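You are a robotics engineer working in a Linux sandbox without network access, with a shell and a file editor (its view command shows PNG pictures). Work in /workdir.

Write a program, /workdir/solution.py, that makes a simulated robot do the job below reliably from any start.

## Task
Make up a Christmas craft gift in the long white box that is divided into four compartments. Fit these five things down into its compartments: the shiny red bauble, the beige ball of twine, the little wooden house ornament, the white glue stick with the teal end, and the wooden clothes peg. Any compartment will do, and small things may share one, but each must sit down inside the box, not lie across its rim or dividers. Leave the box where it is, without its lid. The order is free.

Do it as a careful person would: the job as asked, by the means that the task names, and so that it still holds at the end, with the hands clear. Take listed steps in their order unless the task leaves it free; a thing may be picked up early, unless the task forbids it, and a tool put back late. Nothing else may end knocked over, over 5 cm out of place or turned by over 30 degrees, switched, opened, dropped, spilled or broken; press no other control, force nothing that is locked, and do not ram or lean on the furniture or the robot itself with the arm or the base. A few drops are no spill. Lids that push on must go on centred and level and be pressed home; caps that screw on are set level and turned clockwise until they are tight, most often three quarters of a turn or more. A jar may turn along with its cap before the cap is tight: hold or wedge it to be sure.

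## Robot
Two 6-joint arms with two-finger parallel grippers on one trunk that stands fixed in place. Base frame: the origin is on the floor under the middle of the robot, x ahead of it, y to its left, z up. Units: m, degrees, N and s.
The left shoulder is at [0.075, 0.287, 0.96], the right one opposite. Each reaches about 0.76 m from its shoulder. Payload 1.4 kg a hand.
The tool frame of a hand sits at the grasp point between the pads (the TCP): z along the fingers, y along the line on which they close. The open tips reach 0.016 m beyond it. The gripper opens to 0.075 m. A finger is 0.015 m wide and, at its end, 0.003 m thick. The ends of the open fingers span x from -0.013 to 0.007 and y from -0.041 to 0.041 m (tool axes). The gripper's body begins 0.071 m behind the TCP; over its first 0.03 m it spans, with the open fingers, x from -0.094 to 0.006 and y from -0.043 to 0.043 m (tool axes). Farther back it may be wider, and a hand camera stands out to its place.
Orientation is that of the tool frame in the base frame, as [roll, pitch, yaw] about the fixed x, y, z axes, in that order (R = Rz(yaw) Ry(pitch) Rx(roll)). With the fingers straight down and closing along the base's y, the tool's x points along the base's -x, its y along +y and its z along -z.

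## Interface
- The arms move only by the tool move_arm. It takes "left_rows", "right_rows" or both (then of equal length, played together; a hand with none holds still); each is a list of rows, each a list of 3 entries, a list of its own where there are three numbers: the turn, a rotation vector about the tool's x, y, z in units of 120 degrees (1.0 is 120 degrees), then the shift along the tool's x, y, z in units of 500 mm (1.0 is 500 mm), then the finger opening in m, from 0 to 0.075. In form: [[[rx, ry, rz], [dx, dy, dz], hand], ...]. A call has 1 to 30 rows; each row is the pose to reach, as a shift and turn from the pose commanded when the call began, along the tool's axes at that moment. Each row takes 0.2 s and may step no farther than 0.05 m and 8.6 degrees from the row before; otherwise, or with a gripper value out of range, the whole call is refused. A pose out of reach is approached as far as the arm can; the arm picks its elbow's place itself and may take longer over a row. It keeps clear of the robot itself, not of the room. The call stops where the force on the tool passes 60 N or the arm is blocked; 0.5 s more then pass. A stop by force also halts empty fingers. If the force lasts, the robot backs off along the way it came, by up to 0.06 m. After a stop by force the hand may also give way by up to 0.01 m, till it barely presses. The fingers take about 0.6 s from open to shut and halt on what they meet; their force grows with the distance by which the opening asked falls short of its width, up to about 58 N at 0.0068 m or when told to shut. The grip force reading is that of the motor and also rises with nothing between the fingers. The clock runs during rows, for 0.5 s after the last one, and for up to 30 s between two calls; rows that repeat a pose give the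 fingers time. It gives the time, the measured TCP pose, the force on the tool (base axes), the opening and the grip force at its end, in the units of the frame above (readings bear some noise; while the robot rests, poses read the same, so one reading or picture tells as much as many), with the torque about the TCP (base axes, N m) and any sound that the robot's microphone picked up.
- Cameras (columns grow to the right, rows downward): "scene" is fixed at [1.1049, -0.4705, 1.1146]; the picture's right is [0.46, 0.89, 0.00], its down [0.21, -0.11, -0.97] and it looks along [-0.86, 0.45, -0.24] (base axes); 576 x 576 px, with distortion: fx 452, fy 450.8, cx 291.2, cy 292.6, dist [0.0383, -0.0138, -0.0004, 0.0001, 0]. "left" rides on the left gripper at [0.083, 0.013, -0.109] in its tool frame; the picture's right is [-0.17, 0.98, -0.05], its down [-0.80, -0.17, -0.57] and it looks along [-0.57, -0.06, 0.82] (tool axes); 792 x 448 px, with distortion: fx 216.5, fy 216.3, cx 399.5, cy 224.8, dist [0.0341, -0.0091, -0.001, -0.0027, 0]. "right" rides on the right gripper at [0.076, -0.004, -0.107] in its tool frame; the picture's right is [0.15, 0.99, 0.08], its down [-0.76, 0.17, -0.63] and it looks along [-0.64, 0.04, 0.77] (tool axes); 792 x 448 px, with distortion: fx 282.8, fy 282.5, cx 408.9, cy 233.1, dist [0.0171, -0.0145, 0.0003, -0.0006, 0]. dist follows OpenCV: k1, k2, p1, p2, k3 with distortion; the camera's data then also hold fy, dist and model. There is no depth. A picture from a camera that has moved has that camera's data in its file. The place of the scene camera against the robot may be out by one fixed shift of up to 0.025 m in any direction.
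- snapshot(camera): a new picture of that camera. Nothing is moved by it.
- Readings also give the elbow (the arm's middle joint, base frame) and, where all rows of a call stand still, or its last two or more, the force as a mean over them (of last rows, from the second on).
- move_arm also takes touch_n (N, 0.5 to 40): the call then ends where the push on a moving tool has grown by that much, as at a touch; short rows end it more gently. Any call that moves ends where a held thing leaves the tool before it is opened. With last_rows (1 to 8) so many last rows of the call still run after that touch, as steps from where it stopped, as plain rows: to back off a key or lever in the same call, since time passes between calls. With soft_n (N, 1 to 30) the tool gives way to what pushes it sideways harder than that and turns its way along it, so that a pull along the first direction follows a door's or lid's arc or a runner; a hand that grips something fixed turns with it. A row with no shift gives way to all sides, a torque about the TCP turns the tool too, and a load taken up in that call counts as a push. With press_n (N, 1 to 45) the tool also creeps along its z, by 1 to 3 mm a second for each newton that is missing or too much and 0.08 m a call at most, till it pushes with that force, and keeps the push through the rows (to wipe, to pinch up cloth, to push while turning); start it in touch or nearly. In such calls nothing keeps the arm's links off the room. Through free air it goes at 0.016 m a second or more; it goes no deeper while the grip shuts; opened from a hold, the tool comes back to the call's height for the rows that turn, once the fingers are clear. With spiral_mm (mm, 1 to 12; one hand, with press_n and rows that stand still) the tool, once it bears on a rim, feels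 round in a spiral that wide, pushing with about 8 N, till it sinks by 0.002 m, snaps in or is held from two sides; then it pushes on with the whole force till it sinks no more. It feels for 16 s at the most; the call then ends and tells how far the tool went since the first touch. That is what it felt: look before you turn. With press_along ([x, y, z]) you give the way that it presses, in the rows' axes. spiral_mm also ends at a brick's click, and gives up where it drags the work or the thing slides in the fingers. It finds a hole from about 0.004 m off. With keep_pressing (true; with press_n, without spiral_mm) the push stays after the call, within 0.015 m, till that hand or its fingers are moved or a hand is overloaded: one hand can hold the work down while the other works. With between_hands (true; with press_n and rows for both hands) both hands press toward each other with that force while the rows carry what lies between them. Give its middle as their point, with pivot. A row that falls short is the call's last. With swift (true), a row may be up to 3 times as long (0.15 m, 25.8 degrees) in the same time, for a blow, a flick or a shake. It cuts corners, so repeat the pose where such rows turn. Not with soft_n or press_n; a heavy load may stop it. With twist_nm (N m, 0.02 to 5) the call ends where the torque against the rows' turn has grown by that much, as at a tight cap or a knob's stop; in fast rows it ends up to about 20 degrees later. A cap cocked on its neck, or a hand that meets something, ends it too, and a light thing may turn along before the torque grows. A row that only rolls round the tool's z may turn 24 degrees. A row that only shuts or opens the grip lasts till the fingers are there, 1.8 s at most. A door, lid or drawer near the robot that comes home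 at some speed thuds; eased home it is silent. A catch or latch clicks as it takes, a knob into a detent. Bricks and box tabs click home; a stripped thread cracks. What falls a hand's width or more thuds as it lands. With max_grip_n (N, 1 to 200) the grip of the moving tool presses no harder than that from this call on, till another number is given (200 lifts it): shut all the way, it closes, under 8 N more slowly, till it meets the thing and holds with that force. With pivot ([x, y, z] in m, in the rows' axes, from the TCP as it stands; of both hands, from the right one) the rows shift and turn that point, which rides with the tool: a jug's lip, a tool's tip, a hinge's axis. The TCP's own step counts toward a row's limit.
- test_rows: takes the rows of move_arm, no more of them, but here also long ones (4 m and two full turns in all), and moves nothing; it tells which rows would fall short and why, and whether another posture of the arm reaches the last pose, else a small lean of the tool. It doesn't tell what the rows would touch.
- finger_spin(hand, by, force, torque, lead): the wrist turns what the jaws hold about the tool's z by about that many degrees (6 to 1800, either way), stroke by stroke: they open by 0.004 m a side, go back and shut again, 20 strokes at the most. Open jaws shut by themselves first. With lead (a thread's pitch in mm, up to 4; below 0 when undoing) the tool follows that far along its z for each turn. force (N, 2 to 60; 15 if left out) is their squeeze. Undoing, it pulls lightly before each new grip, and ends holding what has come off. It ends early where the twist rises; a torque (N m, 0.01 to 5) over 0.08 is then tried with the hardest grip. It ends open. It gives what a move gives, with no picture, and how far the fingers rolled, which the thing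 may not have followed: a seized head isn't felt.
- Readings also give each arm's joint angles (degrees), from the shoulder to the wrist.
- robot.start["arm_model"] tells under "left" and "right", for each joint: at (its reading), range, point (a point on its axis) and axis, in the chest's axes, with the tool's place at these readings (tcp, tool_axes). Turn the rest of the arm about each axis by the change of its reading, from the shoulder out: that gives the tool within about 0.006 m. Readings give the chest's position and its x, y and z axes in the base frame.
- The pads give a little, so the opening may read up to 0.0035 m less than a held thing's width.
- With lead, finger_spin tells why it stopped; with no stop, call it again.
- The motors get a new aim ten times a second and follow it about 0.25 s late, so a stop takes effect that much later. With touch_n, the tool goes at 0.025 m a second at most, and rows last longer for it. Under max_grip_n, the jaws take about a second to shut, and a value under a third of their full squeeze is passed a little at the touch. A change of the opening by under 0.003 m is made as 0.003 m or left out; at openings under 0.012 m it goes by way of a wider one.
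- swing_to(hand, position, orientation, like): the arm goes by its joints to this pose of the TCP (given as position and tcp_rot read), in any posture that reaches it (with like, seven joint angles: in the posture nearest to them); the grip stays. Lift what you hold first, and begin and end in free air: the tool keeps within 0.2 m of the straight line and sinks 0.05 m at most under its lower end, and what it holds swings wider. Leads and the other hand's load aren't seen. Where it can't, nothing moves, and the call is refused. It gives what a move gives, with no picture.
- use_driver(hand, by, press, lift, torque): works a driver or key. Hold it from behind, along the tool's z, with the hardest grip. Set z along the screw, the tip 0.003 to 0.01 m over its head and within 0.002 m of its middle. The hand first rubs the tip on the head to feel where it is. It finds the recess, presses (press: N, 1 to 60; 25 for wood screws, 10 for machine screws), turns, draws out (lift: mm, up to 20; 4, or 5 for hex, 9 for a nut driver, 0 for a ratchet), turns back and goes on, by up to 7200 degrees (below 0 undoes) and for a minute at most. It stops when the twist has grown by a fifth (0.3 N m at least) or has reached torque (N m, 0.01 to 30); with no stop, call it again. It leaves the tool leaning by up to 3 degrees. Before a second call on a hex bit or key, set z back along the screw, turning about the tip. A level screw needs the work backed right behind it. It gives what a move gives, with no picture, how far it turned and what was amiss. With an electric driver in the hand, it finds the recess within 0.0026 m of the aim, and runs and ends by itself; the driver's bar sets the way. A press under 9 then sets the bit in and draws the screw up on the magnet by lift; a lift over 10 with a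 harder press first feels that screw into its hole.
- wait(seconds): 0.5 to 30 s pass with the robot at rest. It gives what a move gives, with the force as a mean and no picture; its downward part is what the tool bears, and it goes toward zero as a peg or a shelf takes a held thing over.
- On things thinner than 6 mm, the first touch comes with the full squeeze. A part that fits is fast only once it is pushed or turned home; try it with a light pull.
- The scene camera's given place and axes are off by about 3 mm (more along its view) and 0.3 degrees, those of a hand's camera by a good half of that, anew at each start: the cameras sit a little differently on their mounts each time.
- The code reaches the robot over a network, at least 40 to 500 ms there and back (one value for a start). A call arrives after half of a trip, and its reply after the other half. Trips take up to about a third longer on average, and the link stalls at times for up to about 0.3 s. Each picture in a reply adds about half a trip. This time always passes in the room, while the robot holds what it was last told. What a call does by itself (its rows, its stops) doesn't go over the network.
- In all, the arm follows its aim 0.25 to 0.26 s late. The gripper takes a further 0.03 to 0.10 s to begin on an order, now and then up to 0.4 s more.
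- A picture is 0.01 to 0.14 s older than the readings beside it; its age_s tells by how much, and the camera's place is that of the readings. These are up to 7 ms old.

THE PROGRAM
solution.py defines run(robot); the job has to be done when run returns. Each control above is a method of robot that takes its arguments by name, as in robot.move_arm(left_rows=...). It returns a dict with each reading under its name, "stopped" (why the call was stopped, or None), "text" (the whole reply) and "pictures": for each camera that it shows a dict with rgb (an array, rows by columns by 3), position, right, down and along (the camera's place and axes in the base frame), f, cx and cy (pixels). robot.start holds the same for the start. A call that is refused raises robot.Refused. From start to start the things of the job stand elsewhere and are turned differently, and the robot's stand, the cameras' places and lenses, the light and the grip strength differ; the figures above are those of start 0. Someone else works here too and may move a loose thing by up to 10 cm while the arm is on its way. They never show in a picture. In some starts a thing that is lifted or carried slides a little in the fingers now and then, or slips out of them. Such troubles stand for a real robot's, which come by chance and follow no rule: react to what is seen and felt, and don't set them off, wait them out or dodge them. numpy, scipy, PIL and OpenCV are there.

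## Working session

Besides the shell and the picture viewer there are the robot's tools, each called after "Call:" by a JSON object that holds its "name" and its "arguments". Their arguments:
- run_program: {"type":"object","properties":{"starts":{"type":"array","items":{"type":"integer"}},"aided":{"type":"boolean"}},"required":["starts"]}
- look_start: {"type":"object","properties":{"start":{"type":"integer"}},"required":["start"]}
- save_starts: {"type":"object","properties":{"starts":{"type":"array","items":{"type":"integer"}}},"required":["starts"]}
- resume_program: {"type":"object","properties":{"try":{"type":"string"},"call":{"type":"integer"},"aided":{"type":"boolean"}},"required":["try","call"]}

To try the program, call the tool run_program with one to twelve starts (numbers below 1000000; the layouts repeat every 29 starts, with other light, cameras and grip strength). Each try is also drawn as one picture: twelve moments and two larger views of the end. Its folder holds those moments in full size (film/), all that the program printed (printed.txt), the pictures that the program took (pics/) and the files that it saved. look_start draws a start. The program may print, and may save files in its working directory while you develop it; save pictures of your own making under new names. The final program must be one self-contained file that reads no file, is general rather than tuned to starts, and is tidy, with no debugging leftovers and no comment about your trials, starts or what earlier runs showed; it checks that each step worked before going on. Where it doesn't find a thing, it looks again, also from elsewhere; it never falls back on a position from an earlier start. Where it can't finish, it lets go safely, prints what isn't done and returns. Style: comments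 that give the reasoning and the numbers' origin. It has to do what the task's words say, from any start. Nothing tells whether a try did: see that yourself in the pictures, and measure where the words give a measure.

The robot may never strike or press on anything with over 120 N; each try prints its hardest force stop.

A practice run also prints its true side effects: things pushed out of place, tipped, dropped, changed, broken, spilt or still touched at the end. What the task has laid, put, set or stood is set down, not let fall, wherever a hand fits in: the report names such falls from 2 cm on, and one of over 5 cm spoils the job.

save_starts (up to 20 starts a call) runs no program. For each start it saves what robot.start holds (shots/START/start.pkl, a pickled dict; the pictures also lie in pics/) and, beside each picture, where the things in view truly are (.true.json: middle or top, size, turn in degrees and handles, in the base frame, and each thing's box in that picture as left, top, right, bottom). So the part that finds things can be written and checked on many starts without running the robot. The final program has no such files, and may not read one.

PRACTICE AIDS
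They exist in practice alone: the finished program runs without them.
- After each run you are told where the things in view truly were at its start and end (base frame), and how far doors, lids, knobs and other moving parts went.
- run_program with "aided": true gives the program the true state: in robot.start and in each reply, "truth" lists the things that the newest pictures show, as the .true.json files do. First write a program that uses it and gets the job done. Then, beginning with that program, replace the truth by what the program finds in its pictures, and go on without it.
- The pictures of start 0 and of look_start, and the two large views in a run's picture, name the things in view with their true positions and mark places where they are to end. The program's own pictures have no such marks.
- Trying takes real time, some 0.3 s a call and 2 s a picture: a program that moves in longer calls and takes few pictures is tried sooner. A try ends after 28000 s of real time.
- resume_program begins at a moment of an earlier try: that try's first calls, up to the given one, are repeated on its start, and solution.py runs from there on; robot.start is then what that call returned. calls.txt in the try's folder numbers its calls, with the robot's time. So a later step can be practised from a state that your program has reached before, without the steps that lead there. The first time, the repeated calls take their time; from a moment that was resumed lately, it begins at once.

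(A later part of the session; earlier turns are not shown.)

```bash
cd /workdir; ls; ls parts dev; wc -l parts/*; cat parts/80_job.py
```

```text
__pycache__
dev
log.txt
parts
pics
runs
shots
solution.py
start0
dev:
aims.py
aims_008_start0.pkl
aims_008_start3.pkl
arm_011_start1.pkl
arm_011_start11.pkl
arm_011_start2.pkl
arm_011_start3.pkl
arm_011_start4.pkl
arm_011_start5.pkl
arm_011_start6.pkl
arm_011_start7.pkl
armdata.py
armerr.pkl
armerr.py
armerr2.py
armerr3.py
armerr4.py
armerr5.py
armerr6.py
armerr7.py
base0.py
boxfit.pkl
boxfit.py
build.sh
cal1.py
cams.pkl
cams.py
cand
col1.py
col2.py
col3.py
collect.py
cover.py
cover2.py
crops.py
dims.py
drop.py
dump.py
ed.py
exp1.py
exp2.py
exp3.py
exp4.py
fing.py
fing2.py
fix_loop.py
fr1.py
fr2.py
fr3.py
fr4.py
fr5.py
fr6.py
g1.py
g2.py
g3.py
grip.py
house1.py
kin_check.py
lag.py
lag2.py
lag3.py
lag4.py
lag5.py
lib.py
loops.py
lp1.py
m1.png
m2.png
mk_cand.py
mk_loop.py
mont.py
offl.py
peg0.py
peg1.py
peg10.py
peg2.py
peg3.pkl
peg3.py
peg4.pkl
peg4.py
peg5.py
peg6.py
peg7.py
peg8.py
peg9.py
pegviews.pkl
quiet.py
rect.py
replay.py
rerun.py
seg.sh
shapes0.py
shapes1.py
shapes2.py
side1.pkl
side1.py
side2.py
side3.py
side4.pkl
side4.py
side5.pkl
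side5.py
side6.py
side7.py
smoke.py
sol015.py
sol016.py
sum.sh
t5.py
t6.py
t7.py
t_bb5.py
t_bb6.py
t_cal.py
t_cand.py
t_cand2.py
t_cand3.py
t_cand4.py
t_find.py
t_find3.py
t_held.py
t_held2.py
t_loop.py
t_loop2.py
t_plan.py
t_plan2.py
t_plan3.py
t_tw5.py
t_tw6.py
t_tw7.py
tr.py
trace.py
tw1.py
tw2.py
tw3.py
tw4.py
v014
v020

parts:
00_doc.py
10_kin.py
20_shape.py
25_things.py
30_view.py
40_find.py
50_calib.py
60_arm.py
70_plan.py
80_job.py
   14 parts/00_doc.py
  147 parts/10_kin.py
   80 parts/20_shape.py
  162 parts/25_things.py
  253 parts/30_view.py
  268 parts/40_find.py
  163 parts/50_calib.py
  202 parts/60_arm.py
  229 parts/70_plan.py
  405 parts/80_job.py
 1923 total


# --------------------------------------------------------------------- scene

TABLE = np.array([(0.25, -0.6), (0.8, 0.6)])  # the part of it that the arms can reach
# A thing seen from near by has a likeness of 0.75 to 1.6, a look-alike mostly under 0.55.
# Less will do to tell that it is still in its place, and a glimpse is worth a closer look.
SURE, LIKELY, STILL_THERE, FAINT = 0.75, 0.6, 0.45, 0.12
NEARBY = 20 * MM  # two sights of a thing that has not moved differ by 10 mm at the most


class Scene:
    """What the pictures have shown: each thing's pose, with the box's pose at that time."""

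    def __init__(self, calibration):
        self.calibration, self.places = calibration, {}

    def note(self, thing, where):
        self.places[thing] = where, self.calibration.box()

    def where(self, thing):
        """What lies in the box has gone along with it. What lies on the table only follows
        the box's height, by which the table's is known."""
        (where, then), now = self.places[thing], self.calibration.box()
        if slot_at((inverse(then) @ where)[:3, 3]) is None:
            return shifted(where, (now - then)[2, 3] * UP)
        return now @ inverse(then) @ where

    def in_box(self, thing):
        return inverse(self.calibration.box()) @ self.where(thing)

    def slot(self, thing):
        return slot_at(self.in_box(thing)[:3, 3]) if thing in self.places else None

    def bodies(self, but=None):
        return [(thing.body, self.where(thing)) for thing in self.places if thing is not but]

    def around(self, thing):
        return [balls_at(self.in_box(other), other.balls) for other in self.places
                if other is not thing]

    def seated(self, thing):
        """Whether a thing is down in a compartment: it reaches the lower half of it, and its
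        body ends within 1 cm of the rim (the twine and the house are nearly as tall)."""
        if self.slot(thing) is None:
            return False
        heights = apply(self.in_box(thing), thing.body.corners)[:, 2] / MM
        return heights.min() < DIVIDER_TOP / 2 and heights.max() < BOX_TOP + 10

    def look(self, arm, fingers=False):
        """Take a picture and learn from it how the hand holds its load."""
        view = arm.look()
        if fingers:
            self.calibration.sight_fingers(view)
        view.pose = self.calibration.eye(arm.hand)
        fingers = gripper_shape(view.gap), pose()
        if arm.load:
            if arm.load is not PEG:  # pegs differ too much in size to tell a slide by
                arm.grasp = in_hand(view, arm.load, arm.grasp, [fingers])
            view.blank(arm.load.body, arm.grasp)
        view.blank(*fingers)
        return view

    def watch(self, arm):
        """A picture, and whether it shows the box where it should be (None: it cannot tell)."""
        view = self.look(arm)
        return view, self.calibration.sight_box(view, self.bodies(arm.load))

    def candidates(self, thing, views, reach, others):
        """Batches of rough poses with their odds. The usual come first: where it was, and
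        the usual way up on the table or the box's floor. A thing that has fallen may also
        lie on another face, and all but the short peg across the dividers or the rim."""
        box = self.calibration.box()
        corners = TABLE if reach is None else self.where(thing)[:2, 3] + [[-reach], [reach]]
        middles = cells(*corners)
        beside = (abs(apply(inverse(box), middles)[:, :2]) - (BOX_X * MM, BOX_Y * MM)).max(1)
        for level in [FLOOR] if thing is PEG else [FLOOR, DIVIDER_TOP, BOX_TOP]:
            for k, rests in enumerate(thing.rests):
                poses = search(views, thing, middles[(beside < CELL / 2) | (level == FLOOR)],
                               rests, box, level, others)
                if thing in self.places:
                    last = self.where(thing)
                    rest = rests[np.einsum("nij,ij->n", rests[:, :3, :3], last[:3, :3]).argmax()]
                    poses.append(resting(rest, last[:3, 3], box, level))
                yield (0.85 if k or level != FLOOR else 1), poses

    def find(self, thing, views, reach=None, least=LIKELY, enough=SURE):
        """Search views for a thing, within `reach` of its last place or on the whole table,
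        till a likeness is enough. Returns the best one, and notes its place if over `least`."""
        for view in views:
            view.pose = self.calibration.camera(view)
        box = self.calibration.box()
        others = [(BOX, box)] + self.bodies(thing)
        best, found = 0, None
        for odds, poses in self.candidates(thing, views, reach, others):
            for where in poses:
                where = refined(views, thing, where, others)
                score = odds * likeness(views, thing, where, others)
                if score > best:
                    best, found = score, where
            if best > enough:
                break
        if best > least:
            before = self.where(thing) if thing in self.places else None
            if thing is BAUBLE:
                found = with_loop(views, found, box, others, before)
            self.note(thing, found)
        return best

    def confirm(self, thing, views):
        """Whether views show a thing about where it is expected; they then correct its place."""
        return self.find(thing, views, NEARBY, STILL_THERE) > STILL_THERE


# ----------------------------------------------------------------------- job

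# For the left hand (the right one mirrors them): x, y, z, tilt, heading. From 22 cm over
# the table the four lookouts show most of this arm's half of it twice or more.
PARKED = 0.25, 0.48, 1.02, 0, 0
LOOKOUTS = [(0.34, 0.31, 0.99, 0, 0), (0.48, 0.32, 0.98, 10, 40),
            (0.52, 0.28, 0.98, 18, -5), (0.39, 0.07, 1.0, 0, 0)]
# For what they miss: lookouts farther out, and then nearer in and from the side.
ELSEWHERE = [
    [(0.42, 0.42, 1.0, 10, 10), (0.55, 0.17, 0.98, 22, 10), (0.46, 0.03, 0.98, 15, -40)],
    [(0.28, 0.42, 0.98, 0, 30), (0.3, 0.12, 0.98, 0, -60), (0.44, 0.16, 0.98, 5, -70)]]
FREE_AIR = (0.28, -0.48, 0), (0.6, 0.48, 2)  # between the trunk and the table's decorations
TRIES = 6  # for each thing
AWKWARD, HOPELESS = 10, 60  # risks that stand for an overlap of about 5 and 17 mm


def station(arm, x, y, z, tilt, heading):
    side = SIDE[arm.hand]
    return pointing(arm.hand, np.array([x, side * y, z]), tilt, side * heading)


class Job:
    def __init__(self, robot):
        self.calibration = Calibration(robot.start)
        self.scene = Scene(self.calibration)
        self.arms = {side: Arm(robot, hand, self.calibration) for hand, side in SIDE.items()}
        self.seeds, self.tries = {}, Counter()

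    def park(self, but=None):
        for arm in self.arms.values():
            if arm is not but and norm(arm.miss(station(arm, *PARKED))[0]) > 0.04:
                arm.travel(station(arm, *PARKED))

    def overlook(self, arm, lookouts):
        """Pictures from one arm's lookouts, and whether the box was found in them."""
        self.park(but=arm)
        views = []
        for lookout in lookouts:
            arm.travel(station(arm, *lookout))
            views.insert(0, self.scene.look(arm, fingers=not arm.load))
        return views, self.calibration.locate_box(views, self.scene.bodies(arm.load))

    def vantage(self, arm, thing, views):
        """The tool pose from which the camera sees most of a thing, and not as in `views`."""
        where, box = self.scene.where(thing), self.calibration.box()
        *offsets, tilt, heading = RANDOM.uniform(
            (-0.15, -0.15, 0.14, -15, -90), (0.15, 0.15, 0.22, 35, 90), (1500, 5)).T
        places = np.clip(np.transpose(offsets) + (*where[:2, 3], box[2, 3]), *FREE_AIR)
        tools = pointing(arm.hand, places, tilt, heading)
        joints = self.calibration.joints(arm.hand, tools)
        cameras = tools @ self.calibration.eye(arm.hand)
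        eyes, points = cameras[:, None, :3, 3], apply(where, RANDOM.choice(thing.body.corners, 12))
        hidden = np.any([shape.hides(apply(inverse(at), points), apply(inverse(at), eyes))
                         for shape, at in [(BOX, box)] + self.scene.bodies(thing)], 0)
        surroundings = apply(inverse(cameras), where[:3, 3] + 0.05 * CORE)
        framed = arm.view.shows(arm.view.pixels(surroundings))
        faults = (hidden.mean(1) + 2 * (~framed).mean(1) + 2 * norm(eyes[:, 0] - where[:3, 3])
                  + sum(ramp(norm(eyes[:, 0] - view.pose[:3, 3]), 0.08, 0) for view in views)
                  + 0.1 * norm(joints - arm.joints) + 5 * (within_reach(joints) < 2 * DEG))
        return tools[faults.argmin()]

    def look_for(self, arm, thing, just_set=False):
        """Find a thing at or near its last place, looking from up to three sides. Where it
        has just been set down, the compartment's walls may leave only a part of it to see."""
        self.park(but=arm)
        arm.opening, views = WIDEST, []
        for _ in range(3):
            arm.travel(self.vantage(arm, thing, views))
            views.append(self.scene.watch(arm)[0])
            # Someone may have moved it by 10 cm, or it has rolled.
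            if any(self.scene.find(thing, views[-1:], reach, SURE) > SURE
                   for reach in (CELL, 3 * CELL)):
                return True
        return (self.scene.find(thing, views, 4 * CELL) > LIKELY
                or just_set and any(self.scene.confirm(thing, [view]) for view in views))

    def recheck(self, arm, things):
        """See whether things in the box have been pushed aside; a hidden one keeps its place."""
        for thing in things:
            if self.scene.find(thing, [arm.view], CELL / 2, SURE) <= SURE:
                arm.travel(self.vantage(arm, thing, [arm.view]))
                self.scene.find(thing, [self.scene.watch(arm)[0]], 3 * CELL, SURE)

    def make_out(self, thing, views, enough):
        """Find a thing in views of the whole table; a doubtful find gets a closer look."""
        known = dict(self.scene.places)
        score = self.scene.find(thing, views, least=FAINT, enough=enough)
        if FAINT < score <= SURE:
            nearer = self.arms[1 if self.scene.where(thing)[1, 3] > 0 else -1]
            if not self.look_for(nearer, thing):
                self.scene.places = known
                return False
        return score > FAINT

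    def survey(self, things):
        """Search the whole table for the box and these things, if need be from elsewhere."""
        # The plainest come first: once known, they cannot be taken for the others.
        things = [thing for thing in (BAUBLE, GLUE, TWINE, HOUSE, PEG) if thing in things]
        box_seen = False
        for lookouts in LOOKOUTS, *ELSEWHERE:
            views, found = zip(*[self.overlook(arm, lookouts) for arm in self.arms.values()])
            if any(found):
                box_seen = True
                # At first, only the usual way up is worth the time.
                enough = FAINT if lookouts is LOOKOUTS else LIKELY
                things = [thing for thing in things
                          if not self.make_out(thing, sum(views, []), enough)]
                if not things:
                    return
        if not box_seen:
            raise Setback("the box is not to be seen")

    def plan(self, things):
        """The planner and way for the next of the things, leaving room for the others."""
        choices = []
        for thing in things:
            planner = Planner(self.calibration, thing, self.scene.where(thing),
                              self.scene.around(thing))
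            ways = []
            for hand in SIDE:
                ways.append(planner.search(hand, self.seeds.get((thing, hand), np.zeros((0, 16)))))
                self.seeds[thing, hand] = ways[-1].genes
            choices.append((planner, Way(*map(np.concatenate, zip(*ways)))))
        # What is awkward to get at waits till its neighbours are out of the way.
        choices.sort(key=lambda choice: max(choice[1].risk.min(), AWKWARD))
        planners, options = zip(*choices)
        first, *later = arrange(options)[1]
        planners[0].reserved = [way.coming for way in later]
        return planners[0], first

    def take(self, arm, planner, way):
        """Close in on a thing, looking at each stage, and grip it."""
        thing, views, poor_sight = planner.thing, [], False
        arm.opening = WIDEST
        arm.travel(way.pick @ pose(place=(0, 0, -0.14)))
        for looks in range(5):
            view = self.scene.watch(arm)[0]
            if self.scene.confirm(thing, [view]):
                views.append(view)
                self.scene.confirm(thing, views)  # all of them together place it best
            elif not poor_sight:
                # It has been moved, or glare or a neighbour spoils the view from this side.
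                poor_sight = (self.look_for(arm, thing)
                              and norm((self.scene.where(thing) - planner.where)[:3, 3]) < NEARBY)
                if not poor_sight:
                    raise Setback("it is not where it was")
            planner.where = self.scene.where(thing)
            way = planner.revise(arm.hand, way)
            arm.opening = way.opening
            top = apply(planner.where, thing.shape.corners)[:, 2].max()
            if arm.reach(drawn_back(way.pick, top + 30 * MM - way.pick[2, 3])) and looks:
                break
        arm.lower(way.pick)
        short = arm.miss(way.pick)[0]
        if max(norm(short[:2]), -short[2]) > 5 * MM:
            raise Setback("the fingers did not get down beside it")
        arm.grip(0, max_grip_n=thing.force)
        width = np.ptp(apply(way.grasp, thing.body.corners)[:, 1])
        if not -8 * MM < arm.gap - width < 5 * MM:  # the pads give by up to 3.5 mm
            arm.grip(way.opening)
            raise Setback("the fingers did not shut on it as they should")
        arm.load, arm.source = thing, arm.tool()
        arm.grasp = shifted(way.grasp, short @ way.pick[:3, :3] * (1, 0, 1))
        return way

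    def line_up(self, arm, planner, way, aside):
        """Hold the load just over its compartment, and correct by what the camera shows of
        both till nothing is left to correct. Returns the way and the pose to let go at."""
        limit = way.risk + AWKWARD
        for looks in range(6):
            place = self.calibration.box() @ shifted(way.spot, (aside, 0, 0)) @ inverse(arm.grasp)
            if arm.reach(arm.above(place, (BOX_TOP + 16) * MM)) and looks:
                return way, place
            before = arm.grasp
            lost = self.scene.watch(arm)[1] is False
            if lost and not self.overlook(arm, LOOKOUTS)[1]:
                raise Setback("the box is not where it was")
            if arm.load is BAUBLE and norm((arm.grasp - before)[:3, 3]) > 12 * MM:
                raise Setback("it has rolled in the fingers, so its loop may point anywhere")
            planner.held, planner.around = (arm.grasp, arm.gap), self.scene.around(arm.load)
            way = planner.revise(arm.hand, way)
            if way.risk > limit:
                raise Setback("it does not fit in as it is held")
        raise Setback("it could not be lined up with its compartment")

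    def set_down(self, arm, planner, way):
        """Lower the load into its compartment, and let go only once it is down. If it
        catches on an edge, the next tries aim a little to either side."""
        for aside in 0, 0, -4 * MM, 4 * MM:
            way, place = self.line_up(arm, planner, way, aside)
            arm.lower(place)
            where = arm.tool() @ arm.grasp
            lowest = apply(where, arm.load.body.corners)[:, 2].min() - self.calibration.box()[2, 3]
            self.calibration.loosen_box(3, 1)  # a graze on the way down shifts the light box
            if lowest < FLOOR * MM + GENTLE_FALL or norm(arm.miss(place)[0]) < 4 * MM:
                self.scene.note(arm.load, where)
                self.let_go(arm)
                return
            arm.rise()
        raise Setback("it did not go down into its compartment")

    def let_go(self, arm):
        """Open just enough to be free of the load, and draw the fingers out."""
        holding, held, arm.load = arm.holds(), arm.gap, None
        # The fingers have little room if they open the compartment's narrow way.
        narrow = abs(arm.tool()[:3, 1] @ self.calibration.box()[:3, 0]) > 0.8
        for _ in range(4 if holding else 0):
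            arm.release(held + RELEASE_PLAY + (0 if narrow else LEAST_GRIP_STEP))
            if narrow or arm.gap < arm.opening - 0.5 * MM:
                # Fingers that have opened against two walls would lift the box with them.
                arm.release(arm.gap - LEAST_GRIP_STEP)
            # The pads spring back by 2 mm, and a thing that has settled may take more room.
            if arm.gap > held + 3 * MM and arm.squeeze < 2:
                break
            arm.lift(drawn_back(arm.tool(), 6 * MM))
        arm.lift(drawn_back(arm.tool(), 45 * MM))
        arm.rise()

    def come_clear(self, arm):
        """After a setback: put what is still held back where it came from, and rise."""
        if arm.load:
            arm.release(0)  # fingers that have only just lost it need time to shut
        if arm.holds():
            with suppress(Setback):
                arm.travel(arm.source)
                arm.lower(arm.source)
        if arm.load:
            self.scene.note(arm.load, arm.tool() @ arm.grasp)
        self.let_go(arm)

    def attempt(self, things):
        """Try to put the next of the things in, and see where it is afterwards."""
        planner, way = self.plan(things)
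        thing, arm = planner.thing, self.arms[way.side]
        self.tries[thing] += 1
        self.park(but=arm)
        try:
            if way.risk > HOPELESS:
                raise Setback("there is no safe way to take it and put it in")
            self.set_down(arm, planner, self.take(arm, planner, way))
        except Setback as setback:
            print(f"The {thing.name}: {setback}.")
            self.come_clear(arm)
        if not self.look_for(arm, thing, just_set=self.scene.seated(thing)):
            # What was let go at a compartment's floor may just be hidden by its walls.
            if not self.scene.seated(thing):
                del self.scene.places[thing]
            self.survey([thing])
        elif self.scene.seated(thing):
            # It may have shifted its neighbours; after the last thing, all get a look.
            others = [other for other in THINGS if other is not thing and self.scene.seated(other)]
            near = [other for other in others if self.scene.slot(other) == self.scene.slot(thing)]
            self.recheck(arm, near if self.undone() else others)

    def undone(self):
        return [thing for thing in THINGS if not self.scene.seated(thing)]

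    def do(self):
        wanted = self.undone()
        for _ in range(2):  # what was not found may show once the others are out of the way
            if wanted:
                self.survey(wanted)
            while things := [thing for thing in self.undone()
                             if thing in self.scene.places and self.tries[thing] < TRIES]:
                self.attempt(things)
            wanted = [thing for thing in THINGS if thing not in self.scene.places]

    def stand_back(self):
        """End with both hands empty and clear of the work."""
        for arm in self.arms.values():
            with suppress(Setback):
                if arm.load:
                    self.come_clear(arm)
        with suppress(Setback):
            self.park()


def run(robot):
    job = Job(robot)
    for _ in range(3):
        try:
            job.do()
            break
        except (Setback, ValueError, IndexError) as trouble:  # the last two: a degenerate sight
            print(f"Starting afresh: {trouble}.")
        finally:
            job.stand_back()
    for thing in job.undone():
        print(f"Not done: the {thing.name} is not in the box.")
    if not job.undone():
        print("All five things sit in the box's compartments.")
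```

```bash
cd /workdir; cat parts/00_doc.py parts/50_calib.py parts/60_arm.py
```

```text
"""Fit a bauble, a ball of twine, a wooden house, a glue stick and a clothes peg down
into the compartments of a long white box.

1. Both hand cameras survey the table. The box's outline tells where the box is, and also
   how far the hands truly lie from their readings (Calibration).
2. The five things are found by laying models of them on the pictures (Scene).
3. For each thing, a hand, a grip and a compartment are chosen that leave room for the
   fingers and for the things still to come (Planner).
4. The hand closes in under its camera, checks its grip, lines the thing up over its
   compartment, lowers it step by step and lets go once it is down. Then it looks whether
   the thing sits there. What was moved or slipped is looked for and taken again (Job).

Lengths are in m and angles in radians, except where a table says mm and degrees.
"""


# --------------------------------------------------------------- calibration

class Calibration:
    """Where the hands, their cameras and the box truly are.

    The hands lie centimetres and degrees from where they are read, but for steady
    reasons: each link sits a little askew and sags, and so does the camera's mount.
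    A Kalman filter learns these flaws from every picture of the box and of the fingers.
    """

    # An arm's flaws: the twists (mm, degrees) of its base, its six links and the camera's
    # mount, and the sag of joints 2 to 5. Their spreads were fitted to pictures of the box.
    ARM_SPREAD = np.r_[np.ravel(np.repeat([MM, DEG], 3) * [
        (6, 6, 6, 0.7, 0.7, 0.7), (0.5, 0.5, 0.5, 0.1, 0.1, 0.1), (2, 2, 2, 0.2, 0.3, 0.2),
        (2, 2, 2, 0.2, 0.3, 0.2), (1, 1, 1, 0.4, 2.3, 0.4), (0.5, 0.5, 0.5, 1.4, 0.1, 0.1),
        (0.7, 0.7, 0.7, 0.1, 0.1, 2.4), (2.5, 2.5, 2.5, 0.25, 0.25, 0.25)]),
        np.array([0.25, 0.25, 0.5, 0.6]) * DEG]
    USUAL = np.r_[np.zeros(4), -1.1, np.zeros(43), 0.5, 0.15, 0.9, 0.8] * DEG
    PART = {"left": np.arange(52), "right": np.arange(52, 104), "box": np.arange(104, 108)}
    SCATTER = 0.7, 0.1  # mm and degrees that differ from picture to picture
    SURPRISE = 22  # chi-square of six numbers that chance passes once in a thousand

    def __init__(self, start):
        self.mount = {hand: inverse(read_pose(start, hand)) @ View(start["pictures"][hand]).pose
                      for hand in SIDE}
        # The box (x, y, z, heading) is somewhere ahead, on a top of a desk's height.
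        self.state = np.r_[self.USUAL, self.USUAL, 0.55, 0, 0.76, 0]
        self.spread = np.diag(np.r_[self.ARM_SPREAD, self.ARM_SPREAD, 0.3, 0.3, 0.015, 3] ** 2)

    def values(self, part, state=None):
        return (self.state if state is None else state)[..., self.PART[part]]

    def box(self, state=None):
        values = self.values("box", state)
        return pose(about(2, values[..., 3]), values[..., :3])

    def tool(self, hand, joints, state=None):
        """The true tool pose at joint readings."""
        flaws, _, sag = np.split(self.values(hand, state), [42, 48], -1)
        return forward(hand, joints + (sag * burden(joints)) @ np.eye(4, 6, 1),
                       flaws.reshape(*flaws.shape[:-1], 7, 6))

    def joints(self, hand, tool, rounds=3):
        """The joint readings at which the tool truly has this pose."""
        joints = backward(hand, tool)
        for _ in range(rounds):
            joints = backward(hand, tool @ inverse(self.tool(hand, joints)) @ forward(hand, joints))
        return joints

    def eye(self, hand, state=None):
        """The camera's pose in the tool's frame."""
        return self.mount[hand] @ twist(self.values(hand, state)[..., 42:48])

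    def camera(self, view, state=None):
        return self.tool(view.hand, view.joints, state) @ self.eye(view.hand, state)

    def box_from(self, view):
        """The box's pose in a view's camera frame, as a function of the state."""
        return lambda state: inverse(self.camera(view, state)) @ self.box(state)

    def loosen_box(self, shift, angle):
        """Allow for the box having slid by about so many mm and degrees."""
        index = self.PART["box"]
        self.spread[index, index] += np.array([shift * MM, shift * MM, 0, angle * DEG]) ** 2

    def loosen_arm(self, hand, share):
        """Give the flaws of the arm's base and links back a share of their spread."""
        index = self.PART[hand][:42]
        self.spread[index, index] += (share * self.ARM_SPREAD[:42]) ** 2

    def linearised(self, predict, state):
        """A predicted pose, the rates of its twist by the state, and its own scatter."""
        poses = predict(state + 1e-6 * np.eye(len(state) + 1, len(state), -1))
        rates = untwist(inverse(poses[0]) @ poses[1:]).T / 1e-6
        return poses[0], rates, covariance(*self.SCATTER, inverse(poses[0]))

    def doubt(self, predict):
        _, rates, scatter = self.linearised(predict, self.state)
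        return rates @ self.spread @ rates.T + scatter

    def learn(self, predict, seen, known):
        """Take in a pose seen with the information `known`, unless it is unbelievable."""
        state = self.state
        for _ in range(4):
            expected, rates, scatter = self.linearised(predict, state)
            miss = untwist(inverse(expected) @ seen) + rates @ (state - self.state)
            doubt = rates @ self.spread @ rates.T + scatter + 2 * np.linalg.inv(known + np.eye(6))
            gain = np.linalg.solve(doubt, rates @ self.spread).T
            state = self.state + gain @ miss
        if miss @ np.linalg.solve(doubt, miss) > self.SURPRISE:
            return False
        self.state, self.spread = state, self.spread - gain @ doubt @ gain.T
        return True

    def sight_fingers(self, view):
        """Learn the camera's mount from the outline of the fingers."""
        view.pose = self.eye(view.hand)
        fingers = gripper_shape(view.gap)
        shifts = grid(*[np.arange(-9, 9.1, 0.75) * MM] * 3)
        where = pose(place=shifts[view.match(fingers, pose()[None], shifts, 1.2)[0].argmax()])
        where, known = fit([view], fingers, where, covariance(3, 0.25, view.pose),
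                           (2, 1.5, 1, 1), pose())
        return self.learn(lambda state: inverse(self.eye(view.hand, state)),
                          inverse(view.pose) @ where, known)

    def sight_box(self, view, others=()):
        """Learn from the box's outline about where it is expected. True if it is there,
        False if it is not, None if too little of it is in sight to tell."""
        view.pose, box = self.camera(view), self.box()
        if view.match(BOX, box[None], others=others)[1] < 0.2:
            return None
        self.loosen_arm(view.hand, 0.05)  # the flaws are not all there is: old pictures fade
        doubt = 2 * self.doubt(self.box_from(view)) + covariance(np.array([1, 1, 0]), 0.2)
        best = fit_box(view, box[None], doubt, box, others)
        if best.clarity < BOX_CLEAR:
            doubt += covariance(5, 0.5)
            poses = box @ twist(RANDOM.multivariate_normal(np.zeros(6), doubt / 2, 300))
            starts = likeliest(view, poses, grid(*[np.arange(-3, 4) * 5 * MM] * 2, [0]), 5)
            farther = fit_box(view, starts, doubt, box, others)
            best = farther if farther.score > 1.15 * best.score else best
        sighting = self.box_from(view), best.seen, best.known
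        learnt = best.clarity > BOX_FAINT and self.learn(*sighting)
        if not learnt and best.clarity > BOX_CLEAR and best.score > 0.12:
            # So clear a sight is right: either the box has slid or the filter is too sure.
            self.loosen_box(8, 3)
            self.loosen_arm(view.hand, 0.4)
            learnt = self.learn(*sighting)
        view.pose = self.camera(view)
        return bool(learnt)

    def find_box(self, views, others=()):
        """Search views for the box anywhere in reach; the fullest sight of it counts."""
        fits = []
        for view in views:
            view.pose = self.camera(view)
            height = self.box()[2, 3]
            middles = grid(np.arange(0.38, 0.76, 0.09), np.arange(-0.27, 0.28, 0.09),
                           height + np.array([-15, 0, 15]) * MM)
            headings = pose(about(2, np.arange(0, 180, 5) * DEG))
            poses = np.concatenate([shifted(headings, middle) for middle in middles])
            starts = likeliest(view, poses, grid(*[np.arange(-7, 8) * 6 * MM] * 2, [0]), 10)
            fits.append((fit_box(view, starts, covariance(20, 4), None, others), view))
            if fits[-1][0].score > BOX_CLEAR:
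                break
        best, view = max(fits, key=lambda pair: pair[0].score)
        if best.clarity < BOX_FAINT or best.score < BOX_FAINT / 2:
            return False
        # The box looks the same turned by half a turn: keep the nearer heading.
        flipped = (view.pose @ best.seen)[:3, 0] @ self.box()[:3, 0] < 0
        self.loosen_box(100, 45)
        half_turn = pose(about(2, np.pi * flipped))
        if not self.learn(lambda state: self.box_from(view)(state) @ half_turn,
                          best.seen, best.known):
            return False
        return any([self.sight_box(other, others) for other in views if other is not view])

    def locate_box(self, views, others):
        """Learn from views of the box: where it was last seen, or else wherever it is."""
        known = self.spread[-1, -1] < (10 * DEG) ** 2
        sights = [self.sight_box(view, others) for view in views if known]
        return sights.count(True) > sights.count(False) or self.find_box(views, others)


# ---------------------------------------------------------------------- arms

TRAVEL_HEIGHT = 115 * MM  # the house's loop, the highest thing in reach, ends at 95 mm
EMPTY_GAP = 4 * MM  # the thinnest thing, the peg, keeps the pads 7 mm apart or more
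LEAST_GRIP_STEP = 3.3 * MM  # the gripper may leave out a change of under 3 mm


class Setback(Exception):
    """A step did not go as planned: the hand has to come clear and look again."""


def within_reach(joints):
    """Room (radians) that a posture leaves. A nearly straight elbow follows badly, so
    it counts as ending 10 degrees early."""
    return np.minimum(joint_room(joints), joints[..., 2] - JOINT_LOW[2] - 10 * DEG)


def pointing(hand, place, tilt, heading):
    """A tool pose with the fingers down, tilted away from the arm's base (degrees)."""
    out = np.arctan2(*(place - arm_base(hand)).T[1::-1])
    return pose(about(2, out) @ about(1, np.pi - tilt * DEG) @ about(2, out - heading * DEG), place)


def drawn_back(tool, rise):
    """A tool pose raised along the pads' plane, so that they pass what lies between them."""
    way = UP - tool[:3, 1] * tool[2, 1]
    return shifted(tool, way * rise / way[2])


class Arm:
    """One arm, moved by true tool poses.

    `goal` is the posture last wanted, `aim` the one commanded for it and `joints` the one
    read. Friction holds each joint a little behind its aim, on the side that it came from
    (`drag`, -1 to 1). What error is left at the tool, `trim` learns and makes good.
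    """

    FRICTION = np.array([0.22, 0.5, 0.4, 0.3, 0.18, 0.2]) * DEG  # the measured lag
    PLAY = np.array([0.1, 0, 0, 0, 0, 0]) * DEG  # the part of it that only pictures show

    def __init__(self, robot, hand, calibration):
        self.robot, self.hand, self.calibration = robot, hand, calibration
        self.drag, self.trim, self.opening = np.zeros(6), np.zeros(3), WIDEST
        self.note(robot.start)
        self.aim = self.goal = self.joints
        self.adrift = False  # after a call that was cut short, `aim` is only a guess
        self.view = None  # the latest picture
        # The thing held, its pose in the tool's frame, and the tool's when it was taken.
        self.load = self.grasp = self.source = None

    def note(self, reply):
        self.joints = backward(self.hand, read_pose(reply, self.hand)) - self.PLAY * self.drag
        self.gap, self.squeeze = reply[self.hand + "_finger_gap"], reply[self.hand + "_grip_force"]

    def holds(self):
        return self.load is not None and self.gap > EMPTY_GAP

    def tool(self):
        return self.calibration.tool(self.hand, self.joints)

    def posture(self, tool):
        """Joints for a tool pose; if that is too far, the hand tilts outward till it reaches."""
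        out = unit(np.cross(tool[:3, 3] - arm_base(self.hand), UP))
        tilted = pose(turn(np.arange(60)[:, None] * DEG * out) @ tool[:3, :3], tool[:3, 3])
        joints = self.calibration.joints(self.hand, tilted)
        joints[:, 4:] = np.clip(joints[:, 4:], JOINT_LOW[4:] + DEG, JOINT_HIGH[4:] - DEG)
        return joints[np.minimum(within_reach(joints), 0).argmax()]

    def miss(self, tool):
        """The shift and the turn that would bring the hand to its posture for a tool pose."""
        here, there = forward(self.hand, np.array([self.joints, self.posture(tool)]))
        return (there - here)[:3, 3], turn_vector(there[:3, :3] @ here[:3, :3].T)

    def send(self, aims, **options):
        """Command a run of postures, cut into rows of 40 mm and 8 degrees at most. A load
        goes at half that pace: should it fall, it does not roll so far."""
        rows, stride = [self.aim], (20 if self.load else 40) * MM
        for aim in aims:
            fine = forward(self.hand, np.linspace(rows[-1], aim, 21))
            steps = untwist(inverse(fine[:-1]) @ fine[1:])
            size = np.maximum(norm(steps[:, :3]) / stride, norm(steps[:, 3:]) / (8 * DEG)).max()
            rows += list(np.linspace(rows[-1], aim, int(20 * size) + 2)[1:])
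        for first in range(0, len(rows) - 1, 30):
            batch = np.array(rows[first:first + 31])
            poses = forward(self.hand, batch)
            options[self.hand + "_rows"] = [
                [list(step[3:] / (120 * DEG)), list(step[:3] / 0.5), float(self.opening)]
                for step in untwist(inverse(poses[0]) @ poses[1:])]
            try:
                reply = self.robot.move_arm(**options)
            except self.robot.Refused as refusal:
                raise Setback(f"a move was refused: {refusal}") from None
            self.note(reply)
            short = reply["stopped"] or any("out of reach" in key for key in reply)
            self.aim = self.joints if short else batch[-1]
            self.adrift |= bool(short)
            if self.load and not self.holds():
                raise Setback("it slipped out of the fingers")
            if reply["stopped"]:
                raise Setback(f"the {self.hand} arm stopped: {reply['stopped']}")
            if short:
                return

    def follow(self, tools):
        """Move through some tool poses without a halt."""
        aims = []
        for tool in tools:
            goal = self.posture(shifted(tool, self.trim))
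            self.drag = np.clip(self.drag + (goal - self.goal) / (0.25 * DEG), -1, 1)
            self.goal = goal
            lag = self.FRICTION * self.drag
            lag[1] *= burden(goal)[0]  # the shoulder's friction grows with its load
            aims.append(goal + lag)
        self.send(aims)

    def step(self, tool, gains=(0.4, 0.4, 0.6)):
        """Move to a nearby pose and learn from the shift that is left, which is returned.
        The soft joints press with 0.45 N a mm, so the trim's limit keeps any push light."""
        self.follow([tool])
        left = self.miss(tool)[0]
        self.trim = np.clip(self.trim + left * gains, -8 * MM, 8 * MM)
        return left

    def line(self, goal, stride):
        """Poses on the straight way from here to a goal."""
        start = self.tool()
        way, swing = (goal - start)[:3, 3], turn_vector(goal[:3, :3] @ start[:3, :3].T)
        shares = np.linspace(0, 1, int(norm(way) / stride) + 2)[1:, None]
        return pose(turn(shares * swing) @ start[:3, :3], start[:3, 3] + shares * way)

    def lift(self, goal):
        self.follow(self.line(goal, 10 * MM))

    def lower(self, goal, stride=11 * MM):
        """Go down to a pose step by step. A hand that is held up eases off to a touch."""
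        tools, free_trim = self.line(goal, stride), self.trim
        for k, tool in enumerate(tools, 1):
            slack = stride / (2 if k < len(tools) else 8)
            if not any(self.step(tool)[2] > -slack for _ in range(3)):
                self.trim = free_trim  # what was learnt while pushing would drag the box along
                self.follow([shifted(self.tool(), -3 * MM * UP)])
                return

    def above(self, tool, height):
        """This pose, raised as far as hand and load need to clear a height over the table."""
        for _ in range(3):
            reached = self.calibration.tool(self.hand, self.posture(tool))
            balls = gripper_at(reached, self.gap)
            if self.load:
                balls = np.vstack([balls, balls_at(reached @ self.grasp, self.load.balls)])
            lack = self.calibration.box()[2, 3] + height - (balls[:, 2] - balls[:, 3]).min()
            tool = shifted(tool, max(lack, 0) * UP)
        return tool

    def rise(self):
        """Go straight up till hand and load are over everything."""
        high = self.above(self.tool(), TRAVEL_HEIGHT)
        if self.miss(high)[0][2] > 8 * MM:
            self.lift(high)

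    def travel(self, goal):
        """Go over everything to a goal, or to the place above it."""
        self.rise()
        end = self.posture(self.above(goal, TRAVEL_HEIGHT))
        path = self.calibration.tool(self.hand, np.linspace(self.joints, end, 6)[1:])
        path = [self.above(tool, TRAVEL_HEIGHT) for tool in path]
        was_adrift, self.adrift = self.adrift, False
        self.follow(path)
        if was_adrift and not self.adrift:  # in free air, the arm shows what it was told
            self.aim, self.goal = self.aim + self.joints - self.goal, self.joints
            self.follow(path[-1:])

    def reach(self, tool):
        """Go to a pose just over the things. True if the hand was nearly there."""
        shift, swing = self.miss(tool)
        if norm(shift[:2]) > 25 * MM or norm(swing) > 12 * DEG:
            self.travel(tool)
        self.lower(tool, 22 * MM)
        for _ in range(3):
            if norm(self.miss(tool)[0][:2]) > 1.2 * MM:
                self.step(tool, (0.4, 0.4, 0))  # in height, friction would only make it hunt
        if norm(self.miss(tool)[0] * (1, 1, 0.5)) > 10 * MM:
            raise Setback("something is in the hand's way")
        return norm(shift[:2]) < 10 * MM and abs(shift[2]) < 25 * MM and norm(swing) < 8 * DEG

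    def grip(self, opening, **options):
        self.opening = np.clip(opening, 0, WIDEST)
        self.send([self.aim] * 3, **options)

    def release(self, opening):
        with suppress(Setback):  # the robot stops a call in which it notices the load gone
            self.grip(opening)

    def look(self):
        """A picture from this hand, with the posture at which it was taken."""
        picture = self.robot.snapshot(camera=self.hand)["pictures"][self.hand]
        view = self.view = View(picture, self.hand, self.gap)
        read = view.pose @ inverse(self.calibration.mount[self.hand])
        view.joints = backward(self.hand, read) - self.PLAY * self.drag
        return view
```

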